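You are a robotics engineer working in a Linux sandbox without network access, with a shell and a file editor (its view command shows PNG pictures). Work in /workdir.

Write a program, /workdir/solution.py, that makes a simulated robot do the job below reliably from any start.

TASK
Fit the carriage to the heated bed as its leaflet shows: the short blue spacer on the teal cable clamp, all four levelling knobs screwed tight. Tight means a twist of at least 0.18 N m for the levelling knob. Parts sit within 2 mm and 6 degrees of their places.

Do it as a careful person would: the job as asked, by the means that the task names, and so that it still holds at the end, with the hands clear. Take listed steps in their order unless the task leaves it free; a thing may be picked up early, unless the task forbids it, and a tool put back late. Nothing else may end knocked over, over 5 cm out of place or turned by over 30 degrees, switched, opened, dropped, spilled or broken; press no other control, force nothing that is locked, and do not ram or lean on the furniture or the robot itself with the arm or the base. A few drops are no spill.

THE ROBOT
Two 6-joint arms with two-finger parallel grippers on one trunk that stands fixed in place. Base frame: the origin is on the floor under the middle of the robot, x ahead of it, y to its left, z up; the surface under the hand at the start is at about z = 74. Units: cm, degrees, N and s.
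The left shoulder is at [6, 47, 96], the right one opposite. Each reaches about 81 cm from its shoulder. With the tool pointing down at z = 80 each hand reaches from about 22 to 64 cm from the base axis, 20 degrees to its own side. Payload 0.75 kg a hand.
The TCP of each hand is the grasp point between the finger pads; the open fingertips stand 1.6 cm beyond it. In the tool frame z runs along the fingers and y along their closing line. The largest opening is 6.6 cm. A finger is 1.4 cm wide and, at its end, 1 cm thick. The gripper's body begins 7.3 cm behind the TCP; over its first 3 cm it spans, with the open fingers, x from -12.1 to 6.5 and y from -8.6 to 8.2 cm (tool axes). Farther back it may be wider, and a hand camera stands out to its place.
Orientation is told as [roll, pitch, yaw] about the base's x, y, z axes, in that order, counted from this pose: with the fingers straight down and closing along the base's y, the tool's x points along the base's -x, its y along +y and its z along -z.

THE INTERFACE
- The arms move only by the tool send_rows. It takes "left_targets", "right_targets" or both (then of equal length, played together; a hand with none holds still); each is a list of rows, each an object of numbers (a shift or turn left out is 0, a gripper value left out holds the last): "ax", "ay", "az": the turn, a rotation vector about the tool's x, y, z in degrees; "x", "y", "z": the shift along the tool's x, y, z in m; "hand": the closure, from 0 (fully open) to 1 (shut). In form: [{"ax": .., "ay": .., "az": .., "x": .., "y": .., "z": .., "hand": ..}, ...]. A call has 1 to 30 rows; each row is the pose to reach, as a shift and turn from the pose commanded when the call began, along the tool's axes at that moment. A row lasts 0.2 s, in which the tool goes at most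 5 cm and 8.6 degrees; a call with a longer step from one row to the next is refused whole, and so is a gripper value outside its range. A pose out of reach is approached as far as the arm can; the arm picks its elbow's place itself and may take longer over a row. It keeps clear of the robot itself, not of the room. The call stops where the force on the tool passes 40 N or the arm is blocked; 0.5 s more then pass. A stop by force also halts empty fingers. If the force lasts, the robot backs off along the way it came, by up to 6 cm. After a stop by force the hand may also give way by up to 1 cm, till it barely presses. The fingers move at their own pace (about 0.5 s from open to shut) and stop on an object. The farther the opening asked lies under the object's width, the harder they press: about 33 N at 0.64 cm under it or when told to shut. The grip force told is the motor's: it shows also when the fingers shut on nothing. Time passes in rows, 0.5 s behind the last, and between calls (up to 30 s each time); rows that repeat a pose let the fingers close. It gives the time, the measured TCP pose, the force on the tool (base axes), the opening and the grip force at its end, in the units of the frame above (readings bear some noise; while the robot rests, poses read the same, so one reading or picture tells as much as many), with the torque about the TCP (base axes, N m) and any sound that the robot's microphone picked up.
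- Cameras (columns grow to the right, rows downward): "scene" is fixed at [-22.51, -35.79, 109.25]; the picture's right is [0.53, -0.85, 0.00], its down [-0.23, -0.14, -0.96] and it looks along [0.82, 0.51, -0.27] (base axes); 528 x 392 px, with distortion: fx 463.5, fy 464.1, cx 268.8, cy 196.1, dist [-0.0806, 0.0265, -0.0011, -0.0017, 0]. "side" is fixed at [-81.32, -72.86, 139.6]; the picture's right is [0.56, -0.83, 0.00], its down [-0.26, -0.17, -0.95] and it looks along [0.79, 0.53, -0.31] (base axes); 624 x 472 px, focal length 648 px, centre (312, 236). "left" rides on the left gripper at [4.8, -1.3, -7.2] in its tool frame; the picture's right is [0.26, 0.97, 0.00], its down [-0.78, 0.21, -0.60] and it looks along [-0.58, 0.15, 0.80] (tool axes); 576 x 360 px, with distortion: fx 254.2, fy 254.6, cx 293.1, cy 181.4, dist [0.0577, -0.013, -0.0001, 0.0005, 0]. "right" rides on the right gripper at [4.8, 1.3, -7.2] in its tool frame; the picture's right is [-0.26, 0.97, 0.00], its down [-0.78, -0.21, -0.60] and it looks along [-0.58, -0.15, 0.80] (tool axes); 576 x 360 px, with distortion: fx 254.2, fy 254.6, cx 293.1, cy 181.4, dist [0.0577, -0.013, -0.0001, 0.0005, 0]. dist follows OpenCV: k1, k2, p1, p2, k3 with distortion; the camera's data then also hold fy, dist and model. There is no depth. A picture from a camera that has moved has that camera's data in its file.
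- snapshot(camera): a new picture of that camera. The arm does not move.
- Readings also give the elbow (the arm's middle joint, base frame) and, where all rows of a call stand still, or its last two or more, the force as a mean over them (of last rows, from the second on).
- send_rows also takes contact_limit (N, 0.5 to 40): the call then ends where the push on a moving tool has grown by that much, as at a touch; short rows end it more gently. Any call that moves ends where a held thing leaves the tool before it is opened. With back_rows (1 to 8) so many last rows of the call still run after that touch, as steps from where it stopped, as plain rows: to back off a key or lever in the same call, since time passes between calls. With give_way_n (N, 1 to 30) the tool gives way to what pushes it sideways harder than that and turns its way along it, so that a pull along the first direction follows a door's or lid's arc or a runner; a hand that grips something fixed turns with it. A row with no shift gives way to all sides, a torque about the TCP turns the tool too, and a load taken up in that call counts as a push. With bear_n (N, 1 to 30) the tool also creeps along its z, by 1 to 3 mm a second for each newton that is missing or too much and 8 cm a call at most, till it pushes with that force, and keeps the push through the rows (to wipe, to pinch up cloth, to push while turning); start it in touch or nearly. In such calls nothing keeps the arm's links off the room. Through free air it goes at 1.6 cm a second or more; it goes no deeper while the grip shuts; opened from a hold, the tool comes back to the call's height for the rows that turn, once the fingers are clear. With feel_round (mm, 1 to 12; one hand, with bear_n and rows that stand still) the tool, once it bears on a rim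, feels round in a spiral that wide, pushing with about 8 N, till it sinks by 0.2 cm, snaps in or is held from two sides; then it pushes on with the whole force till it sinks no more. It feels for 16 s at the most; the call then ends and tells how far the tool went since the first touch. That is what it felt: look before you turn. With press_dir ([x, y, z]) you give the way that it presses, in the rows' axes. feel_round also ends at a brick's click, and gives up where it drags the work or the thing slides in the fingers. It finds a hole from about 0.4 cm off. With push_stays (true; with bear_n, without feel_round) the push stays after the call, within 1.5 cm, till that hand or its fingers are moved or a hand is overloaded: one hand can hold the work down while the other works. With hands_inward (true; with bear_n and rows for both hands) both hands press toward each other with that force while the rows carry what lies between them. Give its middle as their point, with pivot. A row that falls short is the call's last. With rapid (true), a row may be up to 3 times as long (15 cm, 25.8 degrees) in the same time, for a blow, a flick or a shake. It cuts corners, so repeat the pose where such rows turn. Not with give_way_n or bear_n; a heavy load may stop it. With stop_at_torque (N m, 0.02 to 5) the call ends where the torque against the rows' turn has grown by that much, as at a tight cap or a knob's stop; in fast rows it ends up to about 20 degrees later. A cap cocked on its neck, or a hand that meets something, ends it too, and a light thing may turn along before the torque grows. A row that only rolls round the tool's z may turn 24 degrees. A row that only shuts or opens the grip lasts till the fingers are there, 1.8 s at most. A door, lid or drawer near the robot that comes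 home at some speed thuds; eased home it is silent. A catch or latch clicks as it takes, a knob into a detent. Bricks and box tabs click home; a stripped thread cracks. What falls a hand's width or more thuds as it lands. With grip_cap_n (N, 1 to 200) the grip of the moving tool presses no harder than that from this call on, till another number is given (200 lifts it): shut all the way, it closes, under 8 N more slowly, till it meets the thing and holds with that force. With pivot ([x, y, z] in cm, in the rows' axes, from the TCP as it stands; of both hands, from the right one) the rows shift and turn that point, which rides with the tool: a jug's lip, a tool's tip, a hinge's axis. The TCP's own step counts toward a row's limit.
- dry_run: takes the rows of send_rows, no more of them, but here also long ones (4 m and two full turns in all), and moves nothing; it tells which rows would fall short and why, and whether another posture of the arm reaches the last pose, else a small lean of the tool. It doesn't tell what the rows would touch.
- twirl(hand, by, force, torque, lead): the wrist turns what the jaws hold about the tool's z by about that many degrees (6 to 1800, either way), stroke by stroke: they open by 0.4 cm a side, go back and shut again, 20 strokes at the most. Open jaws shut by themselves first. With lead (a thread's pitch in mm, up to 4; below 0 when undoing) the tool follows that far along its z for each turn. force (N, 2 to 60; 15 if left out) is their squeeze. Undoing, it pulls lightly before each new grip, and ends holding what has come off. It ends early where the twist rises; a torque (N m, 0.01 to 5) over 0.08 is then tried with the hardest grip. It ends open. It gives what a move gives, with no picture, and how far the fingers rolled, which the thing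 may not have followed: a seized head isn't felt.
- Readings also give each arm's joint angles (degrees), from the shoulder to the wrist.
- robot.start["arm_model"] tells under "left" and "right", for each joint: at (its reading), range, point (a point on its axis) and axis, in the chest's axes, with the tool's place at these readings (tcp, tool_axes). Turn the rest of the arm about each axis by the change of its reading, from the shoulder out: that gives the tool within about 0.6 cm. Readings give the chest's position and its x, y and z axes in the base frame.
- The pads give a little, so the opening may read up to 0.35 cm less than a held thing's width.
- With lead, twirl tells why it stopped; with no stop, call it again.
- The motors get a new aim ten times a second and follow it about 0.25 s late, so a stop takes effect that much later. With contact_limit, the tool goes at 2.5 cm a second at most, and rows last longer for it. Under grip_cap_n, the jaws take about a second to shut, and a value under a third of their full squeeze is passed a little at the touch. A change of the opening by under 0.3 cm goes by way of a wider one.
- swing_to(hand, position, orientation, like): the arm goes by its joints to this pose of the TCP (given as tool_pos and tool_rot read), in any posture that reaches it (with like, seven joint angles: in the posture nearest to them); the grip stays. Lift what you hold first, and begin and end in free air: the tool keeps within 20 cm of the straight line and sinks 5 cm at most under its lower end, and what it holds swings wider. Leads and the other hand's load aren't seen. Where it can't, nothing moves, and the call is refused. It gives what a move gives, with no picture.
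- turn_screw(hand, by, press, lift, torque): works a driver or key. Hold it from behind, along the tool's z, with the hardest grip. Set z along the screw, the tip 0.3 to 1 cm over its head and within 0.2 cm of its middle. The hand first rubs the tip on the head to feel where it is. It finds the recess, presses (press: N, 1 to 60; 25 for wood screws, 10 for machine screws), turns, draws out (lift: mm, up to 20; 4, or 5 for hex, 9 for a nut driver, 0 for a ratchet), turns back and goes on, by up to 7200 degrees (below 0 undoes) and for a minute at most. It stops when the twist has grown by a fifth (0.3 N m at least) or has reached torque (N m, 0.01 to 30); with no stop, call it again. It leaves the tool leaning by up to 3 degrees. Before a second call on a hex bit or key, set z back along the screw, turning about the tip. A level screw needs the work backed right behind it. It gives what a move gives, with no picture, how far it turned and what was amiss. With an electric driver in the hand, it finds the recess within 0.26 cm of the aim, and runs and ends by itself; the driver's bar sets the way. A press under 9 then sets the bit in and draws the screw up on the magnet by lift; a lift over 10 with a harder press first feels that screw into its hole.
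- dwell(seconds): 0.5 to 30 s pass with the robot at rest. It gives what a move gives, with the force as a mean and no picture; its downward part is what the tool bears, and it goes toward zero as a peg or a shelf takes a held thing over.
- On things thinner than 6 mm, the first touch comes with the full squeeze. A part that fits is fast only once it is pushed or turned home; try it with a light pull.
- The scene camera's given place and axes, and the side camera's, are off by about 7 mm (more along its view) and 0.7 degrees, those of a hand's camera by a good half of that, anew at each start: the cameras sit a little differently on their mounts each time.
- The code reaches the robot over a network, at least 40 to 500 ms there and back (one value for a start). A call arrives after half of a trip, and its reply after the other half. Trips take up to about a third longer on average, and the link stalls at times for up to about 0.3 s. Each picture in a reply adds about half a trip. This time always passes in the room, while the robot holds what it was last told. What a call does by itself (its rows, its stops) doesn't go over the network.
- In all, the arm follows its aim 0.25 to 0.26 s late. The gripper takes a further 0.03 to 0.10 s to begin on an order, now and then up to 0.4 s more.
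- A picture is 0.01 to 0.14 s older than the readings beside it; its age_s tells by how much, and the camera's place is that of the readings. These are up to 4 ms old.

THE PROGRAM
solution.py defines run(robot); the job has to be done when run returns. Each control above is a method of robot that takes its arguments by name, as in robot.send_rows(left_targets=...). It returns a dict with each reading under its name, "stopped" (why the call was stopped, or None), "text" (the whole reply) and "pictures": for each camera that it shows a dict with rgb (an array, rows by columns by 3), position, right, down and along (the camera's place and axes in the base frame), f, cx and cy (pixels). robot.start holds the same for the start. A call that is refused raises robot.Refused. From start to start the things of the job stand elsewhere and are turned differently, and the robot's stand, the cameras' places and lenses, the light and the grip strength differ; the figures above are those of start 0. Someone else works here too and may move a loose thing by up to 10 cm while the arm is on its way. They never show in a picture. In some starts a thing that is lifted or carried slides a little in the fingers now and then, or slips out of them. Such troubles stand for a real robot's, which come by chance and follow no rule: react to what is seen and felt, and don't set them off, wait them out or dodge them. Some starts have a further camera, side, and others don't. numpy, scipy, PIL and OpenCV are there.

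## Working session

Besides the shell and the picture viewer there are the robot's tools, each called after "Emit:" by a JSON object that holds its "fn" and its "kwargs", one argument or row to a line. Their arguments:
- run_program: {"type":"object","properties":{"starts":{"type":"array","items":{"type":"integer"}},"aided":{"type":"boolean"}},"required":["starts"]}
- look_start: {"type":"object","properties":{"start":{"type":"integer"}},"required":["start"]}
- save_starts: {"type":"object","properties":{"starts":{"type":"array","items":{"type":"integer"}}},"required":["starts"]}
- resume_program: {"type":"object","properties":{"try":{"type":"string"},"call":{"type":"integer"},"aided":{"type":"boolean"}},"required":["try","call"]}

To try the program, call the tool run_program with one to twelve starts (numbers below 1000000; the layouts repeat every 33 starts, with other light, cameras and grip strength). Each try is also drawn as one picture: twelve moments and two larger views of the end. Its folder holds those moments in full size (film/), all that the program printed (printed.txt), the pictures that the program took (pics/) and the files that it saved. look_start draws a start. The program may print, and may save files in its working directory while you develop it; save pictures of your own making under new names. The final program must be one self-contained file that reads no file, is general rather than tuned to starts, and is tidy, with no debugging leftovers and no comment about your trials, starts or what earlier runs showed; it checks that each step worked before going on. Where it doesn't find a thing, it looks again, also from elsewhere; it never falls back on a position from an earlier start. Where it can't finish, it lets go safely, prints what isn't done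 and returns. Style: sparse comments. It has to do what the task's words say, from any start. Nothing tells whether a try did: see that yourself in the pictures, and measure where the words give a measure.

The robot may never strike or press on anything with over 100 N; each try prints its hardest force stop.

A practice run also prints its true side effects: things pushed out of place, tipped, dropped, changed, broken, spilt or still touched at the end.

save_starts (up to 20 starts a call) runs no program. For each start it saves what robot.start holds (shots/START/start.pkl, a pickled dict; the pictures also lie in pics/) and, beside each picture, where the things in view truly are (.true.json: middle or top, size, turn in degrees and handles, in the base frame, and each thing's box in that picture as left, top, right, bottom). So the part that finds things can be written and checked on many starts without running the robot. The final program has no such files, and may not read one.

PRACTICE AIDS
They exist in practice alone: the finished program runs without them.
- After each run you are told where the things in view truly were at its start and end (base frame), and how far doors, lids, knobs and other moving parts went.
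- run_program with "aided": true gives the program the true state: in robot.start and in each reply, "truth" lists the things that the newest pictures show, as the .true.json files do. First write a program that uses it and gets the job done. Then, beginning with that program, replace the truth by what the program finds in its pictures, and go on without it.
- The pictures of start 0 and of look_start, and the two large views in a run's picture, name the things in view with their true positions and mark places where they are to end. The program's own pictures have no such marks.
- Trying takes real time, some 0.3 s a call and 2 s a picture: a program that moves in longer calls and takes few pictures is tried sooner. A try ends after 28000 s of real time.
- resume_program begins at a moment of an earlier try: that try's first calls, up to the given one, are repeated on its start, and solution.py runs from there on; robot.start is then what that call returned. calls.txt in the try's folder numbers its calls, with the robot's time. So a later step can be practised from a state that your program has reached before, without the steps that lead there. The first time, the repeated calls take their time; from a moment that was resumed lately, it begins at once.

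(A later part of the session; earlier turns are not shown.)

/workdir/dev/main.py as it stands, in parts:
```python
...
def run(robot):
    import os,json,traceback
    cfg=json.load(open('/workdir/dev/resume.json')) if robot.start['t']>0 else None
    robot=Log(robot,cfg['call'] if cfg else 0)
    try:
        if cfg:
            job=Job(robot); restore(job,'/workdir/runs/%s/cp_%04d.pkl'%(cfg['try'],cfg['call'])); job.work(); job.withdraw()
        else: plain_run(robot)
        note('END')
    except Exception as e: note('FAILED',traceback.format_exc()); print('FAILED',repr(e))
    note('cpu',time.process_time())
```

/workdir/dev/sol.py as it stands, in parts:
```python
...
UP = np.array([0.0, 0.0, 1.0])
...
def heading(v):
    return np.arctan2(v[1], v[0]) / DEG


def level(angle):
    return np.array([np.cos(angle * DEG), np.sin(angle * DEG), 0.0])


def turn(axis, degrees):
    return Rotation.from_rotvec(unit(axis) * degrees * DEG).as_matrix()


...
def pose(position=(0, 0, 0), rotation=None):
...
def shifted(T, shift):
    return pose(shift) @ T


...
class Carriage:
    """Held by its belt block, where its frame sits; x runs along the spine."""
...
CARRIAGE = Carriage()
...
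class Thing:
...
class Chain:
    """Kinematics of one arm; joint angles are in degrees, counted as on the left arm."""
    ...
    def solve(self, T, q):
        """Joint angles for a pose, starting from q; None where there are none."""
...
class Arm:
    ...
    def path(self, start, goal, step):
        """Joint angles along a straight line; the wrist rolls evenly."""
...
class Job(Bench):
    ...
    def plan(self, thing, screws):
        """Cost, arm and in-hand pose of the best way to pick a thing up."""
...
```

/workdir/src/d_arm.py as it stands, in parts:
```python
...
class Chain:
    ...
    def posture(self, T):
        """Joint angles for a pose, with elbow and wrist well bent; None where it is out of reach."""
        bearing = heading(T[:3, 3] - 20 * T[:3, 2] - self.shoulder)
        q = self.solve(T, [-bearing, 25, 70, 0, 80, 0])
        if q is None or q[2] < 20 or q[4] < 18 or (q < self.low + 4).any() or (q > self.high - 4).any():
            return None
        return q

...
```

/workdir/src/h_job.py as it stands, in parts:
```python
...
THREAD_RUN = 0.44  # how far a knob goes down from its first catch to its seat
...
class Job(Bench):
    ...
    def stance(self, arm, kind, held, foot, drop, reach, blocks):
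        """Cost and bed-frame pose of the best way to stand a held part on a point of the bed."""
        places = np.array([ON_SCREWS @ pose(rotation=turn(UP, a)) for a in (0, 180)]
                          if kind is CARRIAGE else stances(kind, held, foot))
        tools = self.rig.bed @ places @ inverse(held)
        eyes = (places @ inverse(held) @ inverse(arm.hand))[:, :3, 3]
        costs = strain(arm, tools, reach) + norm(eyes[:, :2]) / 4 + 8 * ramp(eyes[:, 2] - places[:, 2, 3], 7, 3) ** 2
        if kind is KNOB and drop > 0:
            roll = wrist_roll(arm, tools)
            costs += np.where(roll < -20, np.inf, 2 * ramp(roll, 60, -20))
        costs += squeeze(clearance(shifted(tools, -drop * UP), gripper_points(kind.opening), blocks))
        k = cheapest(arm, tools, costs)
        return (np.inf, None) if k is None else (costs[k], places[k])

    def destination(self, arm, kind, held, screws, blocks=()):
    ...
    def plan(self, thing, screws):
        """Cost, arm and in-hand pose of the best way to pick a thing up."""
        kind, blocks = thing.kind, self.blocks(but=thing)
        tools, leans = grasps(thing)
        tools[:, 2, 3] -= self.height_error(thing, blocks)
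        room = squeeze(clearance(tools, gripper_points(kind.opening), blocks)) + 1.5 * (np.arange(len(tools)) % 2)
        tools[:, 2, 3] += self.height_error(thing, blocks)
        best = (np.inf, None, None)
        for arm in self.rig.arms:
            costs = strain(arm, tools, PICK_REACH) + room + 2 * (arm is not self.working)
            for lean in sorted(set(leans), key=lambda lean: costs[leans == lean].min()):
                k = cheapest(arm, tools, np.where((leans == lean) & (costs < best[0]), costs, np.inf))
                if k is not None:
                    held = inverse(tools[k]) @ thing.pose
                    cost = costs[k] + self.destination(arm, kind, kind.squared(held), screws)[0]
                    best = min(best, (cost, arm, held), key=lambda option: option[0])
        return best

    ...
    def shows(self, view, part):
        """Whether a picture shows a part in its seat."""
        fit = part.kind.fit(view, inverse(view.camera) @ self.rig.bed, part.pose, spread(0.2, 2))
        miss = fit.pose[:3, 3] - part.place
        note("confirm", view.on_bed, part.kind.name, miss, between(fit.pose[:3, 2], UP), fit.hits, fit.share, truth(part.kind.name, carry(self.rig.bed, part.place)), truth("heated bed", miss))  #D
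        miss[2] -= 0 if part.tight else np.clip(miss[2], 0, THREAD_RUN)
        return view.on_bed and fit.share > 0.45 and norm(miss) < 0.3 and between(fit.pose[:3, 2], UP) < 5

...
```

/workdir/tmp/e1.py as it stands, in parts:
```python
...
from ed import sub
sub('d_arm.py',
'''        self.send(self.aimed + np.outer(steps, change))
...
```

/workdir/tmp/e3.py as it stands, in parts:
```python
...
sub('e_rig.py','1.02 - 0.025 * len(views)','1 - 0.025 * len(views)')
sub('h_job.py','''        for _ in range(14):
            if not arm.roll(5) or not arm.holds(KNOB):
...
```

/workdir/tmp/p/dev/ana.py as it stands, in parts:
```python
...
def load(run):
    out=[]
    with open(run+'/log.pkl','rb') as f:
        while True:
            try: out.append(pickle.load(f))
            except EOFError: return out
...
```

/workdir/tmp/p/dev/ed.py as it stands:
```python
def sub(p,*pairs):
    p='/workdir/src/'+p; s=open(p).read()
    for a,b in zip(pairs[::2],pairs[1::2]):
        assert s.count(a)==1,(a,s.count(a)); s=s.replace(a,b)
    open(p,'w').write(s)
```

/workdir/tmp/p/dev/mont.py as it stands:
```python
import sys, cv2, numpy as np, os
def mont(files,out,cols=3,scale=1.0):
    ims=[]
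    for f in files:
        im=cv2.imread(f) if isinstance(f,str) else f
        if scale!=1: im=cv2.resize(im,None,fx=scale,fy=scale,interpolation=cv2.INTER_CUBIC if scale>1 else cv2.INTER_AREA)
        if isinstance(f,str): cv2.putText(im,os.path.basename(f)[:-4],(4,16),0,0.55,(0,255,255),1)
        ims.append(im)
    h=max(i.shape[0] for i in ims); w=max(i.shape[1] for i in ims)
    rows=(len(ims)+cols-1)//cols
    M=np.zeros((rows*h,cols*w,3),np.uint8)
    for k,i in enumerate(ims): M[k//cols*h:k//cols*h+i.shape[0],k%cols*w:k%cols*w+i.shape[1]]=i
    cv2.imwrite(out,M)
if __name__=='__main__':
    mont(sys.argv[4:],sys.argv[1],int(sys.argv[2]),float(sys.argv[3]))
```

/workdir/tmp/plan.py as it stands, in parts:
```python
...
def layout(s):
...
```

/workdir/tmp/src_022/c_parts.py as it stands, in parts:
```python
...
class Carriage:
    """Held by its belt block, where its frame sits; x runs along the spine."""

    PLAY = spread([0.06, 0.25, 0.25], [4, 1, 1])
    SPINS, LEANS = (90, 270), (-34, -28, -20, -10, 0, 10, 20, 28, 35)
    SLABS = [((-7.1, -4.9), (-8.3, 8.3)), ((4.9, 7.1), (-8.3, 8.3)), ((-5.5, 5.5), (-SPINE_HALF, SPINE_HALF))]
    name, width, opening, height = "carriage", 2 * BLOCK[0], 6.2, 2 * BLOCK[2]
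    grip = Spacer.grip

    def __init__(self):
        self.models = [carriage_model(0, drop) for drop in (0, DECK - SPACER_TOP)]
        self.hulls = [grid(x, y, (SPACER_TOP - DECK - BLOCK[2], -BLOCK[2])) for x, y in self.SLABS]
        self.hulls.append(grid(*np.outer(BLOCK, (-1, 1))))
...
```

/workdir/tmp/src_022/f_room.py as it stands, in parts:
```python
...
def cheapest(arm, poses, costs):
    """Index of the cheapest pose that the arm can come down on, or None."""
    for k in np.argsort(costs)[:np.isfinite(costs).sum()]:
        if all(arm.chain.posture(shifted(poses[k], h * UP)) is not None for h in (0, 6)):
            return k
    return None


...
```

```bash
cd /workdir; cat > tmp/lay.py <<'E'
import json,glob
for s in range(33):
    th={}
    for f in glob.glob(f'/workdir/shots/{s}/pics/*.true.json'):
        for t in json.load(open(f))['things']: th[t['name']]=t
    if not th: print(s,'none'); continue
    b=th['heated bed']; c=th.get('bed carriage',{})
    print(s,b['centre'],b['yaw'],c.get('centre'),c.get('yaw'),c.get('tilt'),c.get('foot_top_z'))
E
python3 tmp/lay.py; grep -a -n -A30 "CHECKPOINT.*carriage" runs/020_start2/notes.txt | cut -c1-280 | head -60
```

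```text
0 [46.9, 5.5, 76.5] -90.0 [40.6, -15.4, 76.7] 117.0 6 [74.5, 78.9]
1 [41.9, 0.5, 76.5] -90.0 [42.6, -30.8, 76.3] 157.0 5 [74.2, 78.3]
2 [51.9, 0.5, 76.5] -90.0 [53.5, -25.4, 76.8] 14.0 6 [74.8, 78.8]
3 [41.9, 5.5, 76.5] -90.0 [35.0, -18.4, 76.6] -115.0 6 [74.5, 78.8]
4 [46.9, 5.5, 76.5] -90.0 [44.0, -18.2, 76.9] -17.0 0 [75.8, 78.0]
5 [41.9, 5.5, 76.5] -90.0 [33.9, -18.9, 76.5] -76.0 6 [74.5, 78.6]
6 [41.9, 5.5, 76.5] -90.0 [50.8, -22.7, 76.6] 6.0 5 [74.7, 78.4]
7 [41.9, 0.5, 76.5] -90.0 [39.2, -21.1, 76.9] -101.0 0 [75.8, 78.0]
8 [41.9, 0.5, 76.5] -90.0 [38.6, -26.1, 76.7] -158.0 5 [74.7, 78.7]
9 [41.9, 0.5, 76.5] -90.0 [40.6, -24.7, 76.8] 21.0 6 [74.8, 78.9]
10 [41.9, 10.5, 76.5] -90.0 [50.8, -13.1, 76.9] -14.0 6 [74.8, 79.0]
11 [46.9, 0.5, 76.5] -90.0 [57.5, -25.9, 76.7] 18.0 6 [74.8, 78.5]
12 [41.9, 0.5, 76.5] -90.0 [39.6, -23.1, 76.9] 29.0 0 [75.8, 78.0]
13 [41.9, 0.5, 76.5] -90.0 [46.0, -23.8, 76.9] -95.0 0 [75.8, 78.0]
14 [46.9, 5.5, 76.5] -90.0 [46.8, -15.1, 76.9] 89.0 0 [75.8, 78.0]
15 [41.9, 5.5, 76.5] -90.0 [43.6, -25.3, 76.3] 179.0 5 [74.5, 78.1]
16 [41.9, 0.5, 76.5] -90.0 [49.4, -19.5, 76.9] 100.0 6 [74.8, 78.9]
17 [41.9, 0.5, 76.5] -90.0 [48.7, -22.2, 76.9] -132.0 0 [75.8, 78.0]
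18 [46.9, 0.5, 76.5] -90.0 [45.8, -29.5, 76.4] 32.0 5 [74.3, 78.5]
19 [41.9, 0.5, 76.5] -90.0 [51.0, -27.4, 76.6] 35.0 5 [74.5, 78.7]
20 [41.9, 0.5, 76.5] -90.0 [38.2, -22.3, 76.9] -132.0 0 [75.8, 78.0]
21 [41.9, 0.5, 76.5] -90.0 [50.1, -20.0, 76.9] 161.0 0 [75.8, 78.0]
22 [41.9, 5.5, 76.5] -90.0 [50.9, -21.9, 76.5] -77.0 5 [74.8, 78.2]
23 [41.9, 0.5, 76.5] -90.0 [39.5, -30.4, 76.3] -61.0 5 [74.2, 78.4]
24 [41.9, 10.5, 76.5] -90.0 [43.5, -21.5, 76.2] -102.0 5 [74.2, 78.2]
25 [41.9, 0.5, 76.5] -90.0 [38.5, -22.2, 76.9] -113.0 0 [75.8, 78.0]
26 [41.9, 0.5, 76.5] -90.0 [48.5, -23.4, 76.9] 178.0 0 [75.8, 78.0]
27 [41.9, 0.5, 76.5] -90.0 [45.4, -24.5, 76.9] 94.0 6 [74.8, 78.9]
28 [41.9, 0.5, 76.5] -90.0 [45.7, -29.8, 76.4] 104.0 5 [74.3, 78.4]
29 [41.9, 0.5, 76.5] -90.0 [41.0, -25.7, 76.8] -80.0 5 [74.8, 78.8]
30 [41.9, 5.5, 76.5] -90.0 [44.5, -21.0, 76.7] 136.0 5 [74.6, 78.9]
31 [46.9, 5.5, 76.5] -90.0 [53.0, -23.5, 76.5] -9.0 5 [74.6, 78.4]
32 [41.9, 0.5, 76.5] -90.0 [53.7, -24.6, 76.6] -95.0 6 [74.7, 78.5]
101: 245  573 CHECKPOINT carriage
102- 251  590 inspect carriage <[ 54.47 -25.48  76.98] z[-0.   -0.1   0.99] y104> [0.99] TRUE [53.5, -25.4, 76.8] y14 t6
103- 251  590 plan carriage 18.79 right <[0.39 0.   1.3 ] z[-0.57 -0.   -0.82] y90>
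104- 254  596 hover carriage [-0.21 -0.12 -0.03] 119 0.84 lean 35.00 right
105- 255  601 at [0.21 0.08 0.13] F[-1.8, -0.5, 1.9] T[-0.17, 0.03, -0.17] gap6.16 
106- 256  606 at [-0.08  0.05 -0.04] F[-0.7, 0.2, 2.0] T[-0.17, 0.05, -0.16] gap6.16 
107- 259  610 picked <[0.47 0.   1.34] z[-0.58  0.   -0.82] y90> <[0.48 0.17 1.74] z[-0.59 -0.02 -0.8 ] y89> 60 0.53 F[-0.2, -1.2, -7.4] T[0.11, -0.19, 0.09] gap4.37 
108- 259  610 destination 13.15 <[0.  0.  3.1] z[0. 0. 1.] y180> 0
109- 263  620    offset [-0.04 -0.24  0.1 ] 0.25 [0.19 0.05 0.01 0.16] held [0.58 0.   1.27] 34.95 83 0.81 bed 40 0.78 F [4.4 3.2 2.3] TRUE [51.4, 1.1, 79.4] y89 t1 TRUE [51.9, 0.8, 76.5] y-91 t0
110- 265  624 sight first 37 0.67
111- 265  624    offset [-0.08 -0.23  0.14] 0.28 [0.27 0.11 0.02 0.18] held [0.58 0.01 1.27] 34.93 81 0.79 bed 42 0.75 F [-6.2 -6.7  0.7] TRUE [51.4, 1.1, 79.4] y89 t1 TRUE [51.9, 0.8, 76.5] y-91 t0
112- 267  628    offset [-0.04 -0.05  0.29] 0.09 [0.3  0.28 0.28 0.31] held [0.58 0.01 1.28] 34.91 80 0.78 bed 53 0.79 F [-0.8 -0.8  1.6] TRUE [51.5, 1.3, 79.6] y90 t0 TRUE [51.9, 0.8, 76.5] y-91 t0
113- 269  631    offset [ 0.07  0.1  -0.03] 0.12 [-0.06 -0.02  0.01 -0.03] held [0.59 0.01 1.26] 35.44 80 0.78 bed 46 0.79 F [3.  0.1 8.9] TRUE [51.6, 1.5, 79.2] y90 t0 TRUE [51.9, 0.9, 76.5] y-91 t0
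114- 270  640 STOPPED F[-0.4, -0.7, 3.2] T[0.02, -0.13, -0.06] gap4.37 ['the right tool went since the first touch: [-0.08, -0.6, -1.09]', 'stopped in row 3 (right hand): it sank and bears again, or is held from two sides; the commande']
115- 271  640 sight first 20 0.43
116- 271  640    offset [ 0.71 -0.54 -1.08] 0.96 [-1.12 -1.07 -1.04 -1.09] held [0.59 0.01 1.22] 36.07 80 0.78 bed 47 0.80 F [-0.4 -0.7  3.2] TRUE [51.5, 0.9, 78.2] y89 t0 TRUE [51.9, 0.9, 76.5] y-91 t0
117- 274  646 sight first 33 0.53
118- 274  646    offset [-0.95 -0.29  1.28] 1.13 [1.27 1.44 1.29 1.13] held [0.72 0.38 0.69] 35.57 73 0.74 bed 57 0.72 F [2.6 3.2 2.5] TRUE [50.9, 1.5, 80.2] y89 t0 TRUE [51.8, 0.8, 76.5] y-91 t0
119- 276  650    offset [0.47 0.45 0.14] 0.85 [ 0.08 -0.03  0.19  0.3 ] held [0.58 0.02 1.22] 35.88 81 0.79 bed 53 0.96 F [-4.  -3.8  3.4] TRUE [52.0, 1.8, 79.4] y88 t1 TRUE [51.8, 0.8, 76.5] y-91 t0
120- 278  653    offset [0.06 0.01 0.64] 0.07 [0.59 0.67 0.69 0.62] held [0.58 0.02 1.22] 35.87 82 0.80 bed 58 0.83 F [4.5 3.5 1.8] TRUE [51.5, 1.4, 79.9] y89 t0 TRUE [51.8, 0.8, 76.5] y-91 t0
121- 280  657    offset [ 0.19  0.09 -0.04] 0.29 [-0.07 -0.02 -0.   -0.05] held [0.59 0.01 1.21] 36.25 81 0.79 bed 47 0.80 F [-3.6 -6.8 10.1] TRUE [51.7, 1.5, 79.2] y89 t0 TRUE [51.9, 0.8, 76.5] y-91 t0
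122- 282  675 reset [-0.01  0.01 -0.01  0.03  0.05 -0.12] F[0.9, -1.0, 7.7] T[-0.24, 0.13, 0.13] gap4.38 
123- 283  675    offset [ 0.14 -0.33 -0.03] 0.58 [-0.07 -0.02  0.01 -0.04] held [0.56 0.02 1.1 ] 37.25 83 0.81 bed 45 0.83 F [ 0.9 -1.   7.7] TRUE [51.6, 1.1, 79.2] y88 t0 TRUE [51.9, 0.9, 76.5] y-91 t0
124- 286  681    offset [-0.13 -0.24 -0.04] 0.31 [-0.08 -0.03  0.01 -0.04] held [0.55 0.01 1.1 ] 36.58 81 0.79 bed 48 0.72 F [-3.1 -6.  11.1] TRUE [51.4, 1.2, 79.2] y89 t0 TRUE [51.9, 0.9, 76.5] y-91 t0
125- 288  685    offset [-0.01 -0.39 -0.15] 0.43 [-0.17 -0.14 -0.13 -0.17] held [0.53 0.01 1.11] 35.80 82 0.81 bed 45 0.80 F [-4.2 -7.   9.2] TRUE [51.5, 1.0, 79.1] y89 t0 TRUE [51.9, 0.9, 76.5] y-91 t0
126- 290  688 sight first 48 0.68
127- 290  688 TROUBLE the bed isn't to be seen
128- 300  711 confirm False carriage [0.18 0.01 0.06] 1.46 29 0.15 TRUE [53.2, -25.5, 76.8] y12 t6 TRUE [51.9, 0.9, 76.5] y-91 t0
129- 302  714 confirm False carriage [ 0.08 -0.02  0.03] 1.10 31 0.16 TRUE [53.2, -25.5, 76.8] y12 t6 TRUE [51.9, 0.9, 76.5] y-91 t0
130- 304  717 confirm False carriage [0.15 0.07 0.05] 2.12 16 0.09 TRUE [53.2, -25.5, 76.8] y12 t6 TRUE [51.9, 0.9, 76.5] y-91 t0
131- 306  722 confirm False carriage [-0.07 -0.39 -0.25] 3.05 68 0.30 TRUE [53.2, -25.5, 76.8] y12 t6 TRUE [51.9, 0.9, 76.5] y-91 t0
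132: 306  722 CHECKPOINT carriage
133- 311  733 inspect carriage <[ 54.21 -25.38  76.99] z[-0.   -0.1   0.99] y102> [0.99] TRUE [53.2, -25.5, 76.8] y12 t6
134- 311  733 plan carriage inf None None
135- 311  733 TROUBLE there is no way to take hold of a carriage
136: 316  743 CHECKPOINT carriage
137- 321  754 inspect carriage <[ 54.21 -25.41  76.98] z[-0.   -0.1   0.99] y102> [0.98] TRUE [53.2, -25.5, 76.8] y12 t6
138- 321  754 plan carriage inf None None
139- 321  754 TROUBLE there is no way to take hold of a carriage
140: 326  763 CHECKPOINT carriage
141- 331  775 inspect carriage <[ 54.19 -25.41  76.96] z[-0.   -0.1   0.99] y102> [0.99] TRUE [53.2, -25.5, 76.8] y12 t6
142- 331  775 plan carriage inf None None
143- 331  775 TROUBLE there is no way to take hold of a carriage
144: 336  784 CHECKPOINT carriage
145- 341  796 inspect carriage <[ 54.23 -25.39  76.96] z[-0.   -0.1   0.99] y102> [0.98] TRUE [53.2, -25.5, 76.8] y12 t6
146- 341  796 plan carriage inf None None
147- 341  796 TROUBLE there is no way to take hold of a carriage
148: 346  805 CHECKPOINT carriage
149- 351  816 inspect carriage <[ 54.21 -25.39  76.93] z[-0.   -0.1   0.99] y102> [0.99] TRUE [53.2, -25.5, 76.8] y12 t6
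150- 351  816 plan carriage inf None None
151- 351  816 TROUBLE there is no way to take hold of a carriage
152- 351  816 FAILED Traceback (most recent call last):
153-  File "solution.py", line 1861, in run
154-    job.work(); note('DONE'); print('DONE')
155-    ~~~~~~~~^^
156-  File "solution.py", line 1787, in work
157-    step(kind)
158-    ~~~~^^^^^^
159-  File "solution.py", line 1641, in fit_carriage
160-    arm, seat, _ = self.fetch(kind, [])
```

```bash
cd /workdir; grep -a -h "plan carriage" runs/02[25]_*/notes.txt | cut -c1-120 | awk '{print $5,$6,$0}' | cut -c1-110 | sort -n | tail -12; cat > tmp/plan3.py <<'E'
import sys; sys.path.insert(0,'/workdir/tmp')
from plan import *
import replay
job=layout(2)
def mk(lim):
    def posture(self,T):
        bearing = heading(T[:3, 3] - 20 * T[:3, 2] - self.shoulder)
        q = self.solve(T, [-bearing, 25, 70, 0, 80, 0])
        if q is None or q[2] < 20 or q[4] < lim or (q < self.low + 4).any() or (q > self.high - 4).any(): return None
        return q
    return posture
rng=np.random.default_rng(0)
cases=[(rng.uniform(-8,12),rng.uniform(-32,-20),rng.uniform(0,360),rng.choice([0,6]),rng.uniform(0,360)) for _ in range(60)]
for bx,by in ((51.5,.5),(46.5,5.5),(46.5,10.5),(41.5,10.5),(46.5,.5),(41.5,.5)):
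  for lim,leans in ((18,(-34,-28,-20,-10,0,10,20,28,35)),(8,(-34,-28,-20,-10,0,10,20,28,35)),(8,(-39,-35,-31,-26,-19,-10,0,10,19,26,31,35,39))):
    Chain.posture=mk(lim); Carriage.LEANS=leans
    job.home=job.rig.bed=pose((bx,by,75.3)); ok=0; L=[]
    for x,y,yaw,t,ta in cases:
        C=Thing(CARRIAGE,pose((bx+x,by+y,77),turn(level(ta),t)@turn(UP,yaw))); job.loose=[C]
        c,arm,held=job.plan(C,[])
        ok+=arm is not None
    print(bx,by,lim,len(leans),ok,flush=True)
E
timeout 560 python3 tmp/plan3.py
```

```text
4.14 right  209  417 plan carriage 4.14 right <[ 0.39 -0.    1.21] z[ 0.47 -0.   -0.88] y90>
5.10 right  156  296 plan carriage 5.10 right <[0.39 0.   1.22] z[ 0.47  0.   -0.88] y90>
5.18 right  159  322 plan carriage 5.18 right <[ 0.39 -0.    1.23] z[ 0.47  0.   -0.88] y90>
5.23 right  164  327 plan carriage 5.23 right <[0.39 0.   1.23] z[ 0.47  0.   -0.88] y90>
5.98 right  148  287 plan carriage 5.98 right <[0.39 0.   1.18] z[-0.34  0.   -0.94] y90>
8.31 right  157  338 plan carriage 8.31 right <[ 0.39 -0.    1.16] z[ 0.34  0.   -0.94] y90>
8.40 right  176  332 plan carriage 8.40 right <[0.39 0.   1.28] z[ 0.56 -0.   -0.83] y90>
8.45 right  164  357 plan carriage 8.45 right <[0.39 0.   1.16] z[ 0.34 -0.   -0.94] y90>
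8.62 right  154  288 plan carriage 8.62 right <[0.39 0.   1.28] z[ 0.56  0.   -0.83] y90>
9.60 right  171  348 plan carriage 9.60 right <[ 0.39 -0.    1.28] z[ 0.56  0.   -0.83] y-90>
9.81 right  178  390 plan carriage 9.81 right <[0.39 0.   1.24] z[ 0.56  0.   -0.83] y-90>
10.11 right  153  329 plan carriage 10.11 right <[0.39 0.   1.24] z[ 0.56 -0.   -0.83] y90>
51.5 0.5 18 9 56
51.5 0.5 8 9 58
51.5 0.5 8 13 59
46.5 5.5 18 9 58
46.5 5.5 8 9 60
46.5 5.5 8 13 59
46.5 10.5 18 9 6
46.5 10.5 8 9 6
46.5 10.5 8 13 8
41.5 10.5 18 9 49
41.5 10.5 8 9 57
41.5 10.5 8 13 57
46.5 0.5 18 9 60
46.5 0.5 8 9 60
46.5 0.5 8 13 60
41.5 0.5 18 9 60
41.5 0.5 8 9 60
41.5 0.5 8 13 60
```

```bash
cd /workdir; cp -r src tmp/src_025; cat > tmp/e.py <<'E'
import sys; sys.path.insert(0,'/workdir/dev')
from ed import sub
sub('f_room.py','''    """Index of the cheapest pose that the arm can come down on, or None."""
    for k in np.argsort(costs)[:np.isfinite(costs).sum()]:
        if all(arm.chain.posture(shifted(poses[k], h * UP)) is not None for h in (0, 6)):
            return k
    return None
''','''    """Cost and index of the cheapest pose that the arm can come down on; a straight wrist is a last resort."""
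    best = (np.inf, None)
    for k in np.argsort(costs):
        if costs[k] >= best[0]:
            break
        low, high = (arm.chain.posture(shifted(poses[k], h * UP)) for h in (0, 6))
        if low is not None and high is not None:
            best = min(best, (costs[k] + (48 - low[4]) * (low[4] < 18), k))
    return best
''')
sub('d_arm.py','q[4] < 18 or','q[4] < 8 or','with elbow and wrist well bent;','with elbow and wrist bent;')
sub('h_job.py','''        k = cheapest(arm, tools, costs)
        return (np.inf, None) if k is None else (costs[k], places[k])''','''        cost, k = cheapest(arm, tools, costs)
        return cost, None if k is None else places[k]''',
'''                k = cheapest(arm, tools, np.where((leans == lean) & (costs < best[0]), costs, np.inf))''',
'''                cost, k = cheapest(arm, tools, np.where((leans == lean) & (costs < best[0]), costs, np.inf))''',
'''                    cost = costs[k] + self.destination''','''                    cost += self.destination''',
'''            k = cheapest(arm, tools, costs)
            if k is not None:
                options.append((costs[k], arm,''','''            cost, k = cheapest(arm, tools, costs)
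            if k is not None:
                options.append((cost, arm,''',
'''        miss[2] -= 0 if part.tight else np.clip(miss[2], 0, THREAD_RUN)''',
'''        miss[2] -= np.clip(miss[2], 0, 0.15 + THREAD_RUN * (not part.tight))''')
sub('c_parts.py','(-34, -28, -20, -10, 0, 10, 20, 28, 35)','(-34, -31, -28, -20, -10, 0, 10, 20, 28, 31, 35)')
E
python3 tmp/e.py; python3 dev/build.py dev/main.py; python3 tmp/plan.py 2 20 8 31; cat dev/main.py dev/note.py; cat dev/resume.json
```

```text
2059 lines
2 [51.5  0.5] T[-15.  12.] l-0(4)>3 | T[ 7. 28.] l-32(10)>2 | T[17. 27.] l26(18)>None r26(10)>1 | S[13. -9.] r38(23)>None l26(9)>0 | C[  2. -26.] r31(51)>0 | SLIDE[-5.5 -9. ] | L[-4. 13.] l-26(20)>None r-0(4)>2 | L[-13.  20.] l-26(20)>None r-0(5)>3 | L[-5. 32.] l-26(20)>None r-0(6)>1 | SLIDE[-11.5  -1. ] | L[13. 32.] l10(18)>None l-0(3)>0 10s
20 [41.5  0.5] T[ 9. 19.] l-0(4)>3 | T[ 4. 26.] l18(4)>2 | T[20. 14.] l32(10)>1 | S[10. 28.] l10(2)>0 | C[ -3. -23.] r-10(5)>0 | L[-11.  29.] l-0(4)>3 | L[14.  1.] l32(20)>None l-0(3)>0 | L[19. 24.] l44(22)>None r-0(5)>2 | L[19.  8.] l58(31)>None r-0(10)>1 9s
8 [41.5  0.5] T[-15.  19.] l-0(4)>3 | T[12. 14.] l18(4)>2 | T[15. 31.] l32(10)>1 | S[ 5. 20.] l10(2)>0 | C[ -3. -27.] r-10(5)>0 | L[ 0. 13.] l-0(4)>3 | L[-7. 20.] l-0(3)>0 | L[ 9. 30.] l-0(14)>None r-0(5)>2 | L[29. 23.] l32(23)>None r-0(10)>1 8s
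31 [46.5  5.5] T[-12.  -2.] r-10(2)>2 | T[-15.  19.] l10(9)>3 | T[-15.  13.] l-50(27)>None l32(9)>1 | S[18. 26.] l18(3)>0 | C[  6. -29.] r-34(11)>0 | L[-13.  24.] l-0(3)>3 | L[-8. 32.] l-0(5)>0 | SLIDE[-2.  2.] | L[  0. -15.] r-0(7)>2 | SLIDE[-8.  -3.5] | L[ 9. 31.] l-0(16)>None r-0(7)>1 8s
plain_run=run
def run(robot):
    import os,json,traceback
    cfg=json.load(open('/workdir/dev/resume.json')) if robot.start['t']>0 else None
    robot=Log(robot,cfg['call'] if cfg else 0)
    try:
        if cfg:
            job=Job(robot); restore(job,'/workdir/runs/%s/cp_%04d.pkl'%(cfg['try'],cfg['call'])); job.work(); job.withdraw()
        else: plain_run(robot)
        note('END')
    except Exception as e: note('FAILED',traceback.format_exc()); print('FAILED',repr(e))
    note('cpu',time.process_time())
import pickle, time, sys
np.set_printoptions(suppress=True,precision=2,linewidth=250)
LOG=None
class Log:
    def __init__(s,robot,n=0):
        global LOG; LOG=s
        s.r=robot; s.start=robot.start; s.Refused=robot.Refused; s.f=open('log.pkl','wb'); s.notes=open('notes.txt','w'); s.n=n; s.t=0; s.truth=[]; s.put('start',{},robot.start)
    def put(s,n,kw,r):
        s.t=r.get('t',s.t); s.last=r
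        if r.get('truth'): s.truth=r['truth']
        pickle.dump((n,kw,r),s.f); s.f.flush()
    def __getattr__(s,n):
        if n=="fits": raise AttributeError(n)
        def f(**kw):
            r=getattr(s.r,n)(**kw); s.n+=1; s.put(n,kw,r); return r
        return f
def fmt(x):
    if isinstance(x,float): return '%.2f'%x
    if isinstance(x,np.ndarray) and x.shape==(4,4): return '<%s z%s y%.0f>'%(x[:3,3].round(2),x[:3,2].round(2),heading(x[:3,0]))
    return str(x)
def note(*a):
    print('%4d %4.0f'%(LOG.n,LOG.t) if LOG else '',*map(fmt,a),flush=True,file=LOG.notes if LOG else sys.stdout)
def truth(name,near):
    ts=[t for t in (LOG.truth if LOG else []) if name in t['name'] and 'kit' not in t['name'] and 'leaflet' not in t['name']]
    if not ts: return ''
    t=min(ts,key=lambda t:norm(np.array(t['centre'])[:2]-near[:2]))
    return 'TRUE %s y%.0f t%.0f'%(t['centre'],t['yaw'],t['tilt'])
def felt(a):
    r=a.reply; s=a.side
    return 'F%s T%s gap%.2f %s'%(r[s+'_contact_force'],r[s+'_wrist_torque'],a.gap,[x for x in r['text'].split('\n') if not x.startswith(('left_','right_','chest','t:')) and 'allow a turn' not in x] and [x[:95] for x in r['text'].split('\n') if x.startswith(('the ','stopped','sound','heard')) or not x.startswith(('left','right','chest','t:'))] or '')
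def checkpoint(job,tag):
    if LOG is None: return
    robots=[a.robot for a in job.rig.arms]
    state=dict(arms=[{k:v for k,v in vars(a).items() if k not in('robot','reply')} for a in job.rig.arms],rig={k:getattr(job.rig,k) for k in('bed','doubt','prior')},
      job={k:v for k,v in vars(job).items() if k not in('rig','loose','fitted','held','working','origin','pending')},
      loose=[(t.kind.name,t.pose,vars(t).get('range')) for t in job.loose],fitted=[(t.kind.name,t.pose) for t in job.fitted],working=job.working and job.working.side)
    for a in state['arms']: a['chain']=vars(a['chain']); a['slack']=vars(a['slack'])
    pickle.dump(state,open('cp_%04d.pkl'%LOG.n,'wb')); note('CHECKPOINT',tag)
def restore(job,path):
    st=pickle.load(open(path,'rb')); kinds={k.name:k for k in(TALL,SHORT,KNOB,CARRIAGE)}
    for a,d in zip(job.rig.arms,st['arms']):
        vars(a.chain).update(d.pop('chain')); vars(a.slack).update(d.pop('slack')); vars(a).update(d)
    vars(job.rig).update(st['rig']); vars(job).update(st['job'])
    job.loose=[Thing(kinds[n],T) for n,T,r in st['loose']]
    for t,(n,T,r) in zip(job.loose,st['loose']): t.range=r
    job.fitted=[Thing(kinds[n],T) for n,T in st['fitted']]
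    for t in job.fitted: t.tight=True
    job.working=st['working'] and getattr(job.rig,st['working'])
    if any(t.kind is CARRIAGE for t in job.fitted): job.rig.model=ASSEMBLED
def spy(Fit):
    plain=Fit.__init__
    def init(s,view,frame,model,guess,doubt,reaches,*more):
        plain(s,view,frame,model,guess,doubt,reaches,*more)
        if LOG is None: return
        if not hasattr(LOG,'fits'): LOG.fits=open('fits.pkl','wb')
        f=sys._getframe(1); who=[]
        while f and len(who)<7: who.append(f.f_code.co_name); f=f.f_back
        import zlib
        pickle.dump(dict(n=LOG.n,who=who,name=getattr(getattr(model,'__self__',None),'name',getattr(model,'__qualname__','')),frame=frame,guess=guess,doubt=doubt,reaches=reaches,pose=s.pose,hits=s.hits,share=s.share,
           marks=[np.float32(m) for m in s.marks],mask=zlib.compress(np.packbits(view.free>0).tobytes()),gains=view.arm.gains,hand=view.arm.hand,camera=view.camera,gap=view.gap,side=view.arm.side),LOG.fits); LOG.fits.flush()
    Fit.__init__=init
spy(Fit)
{"try":"017_start7","call":217}
```

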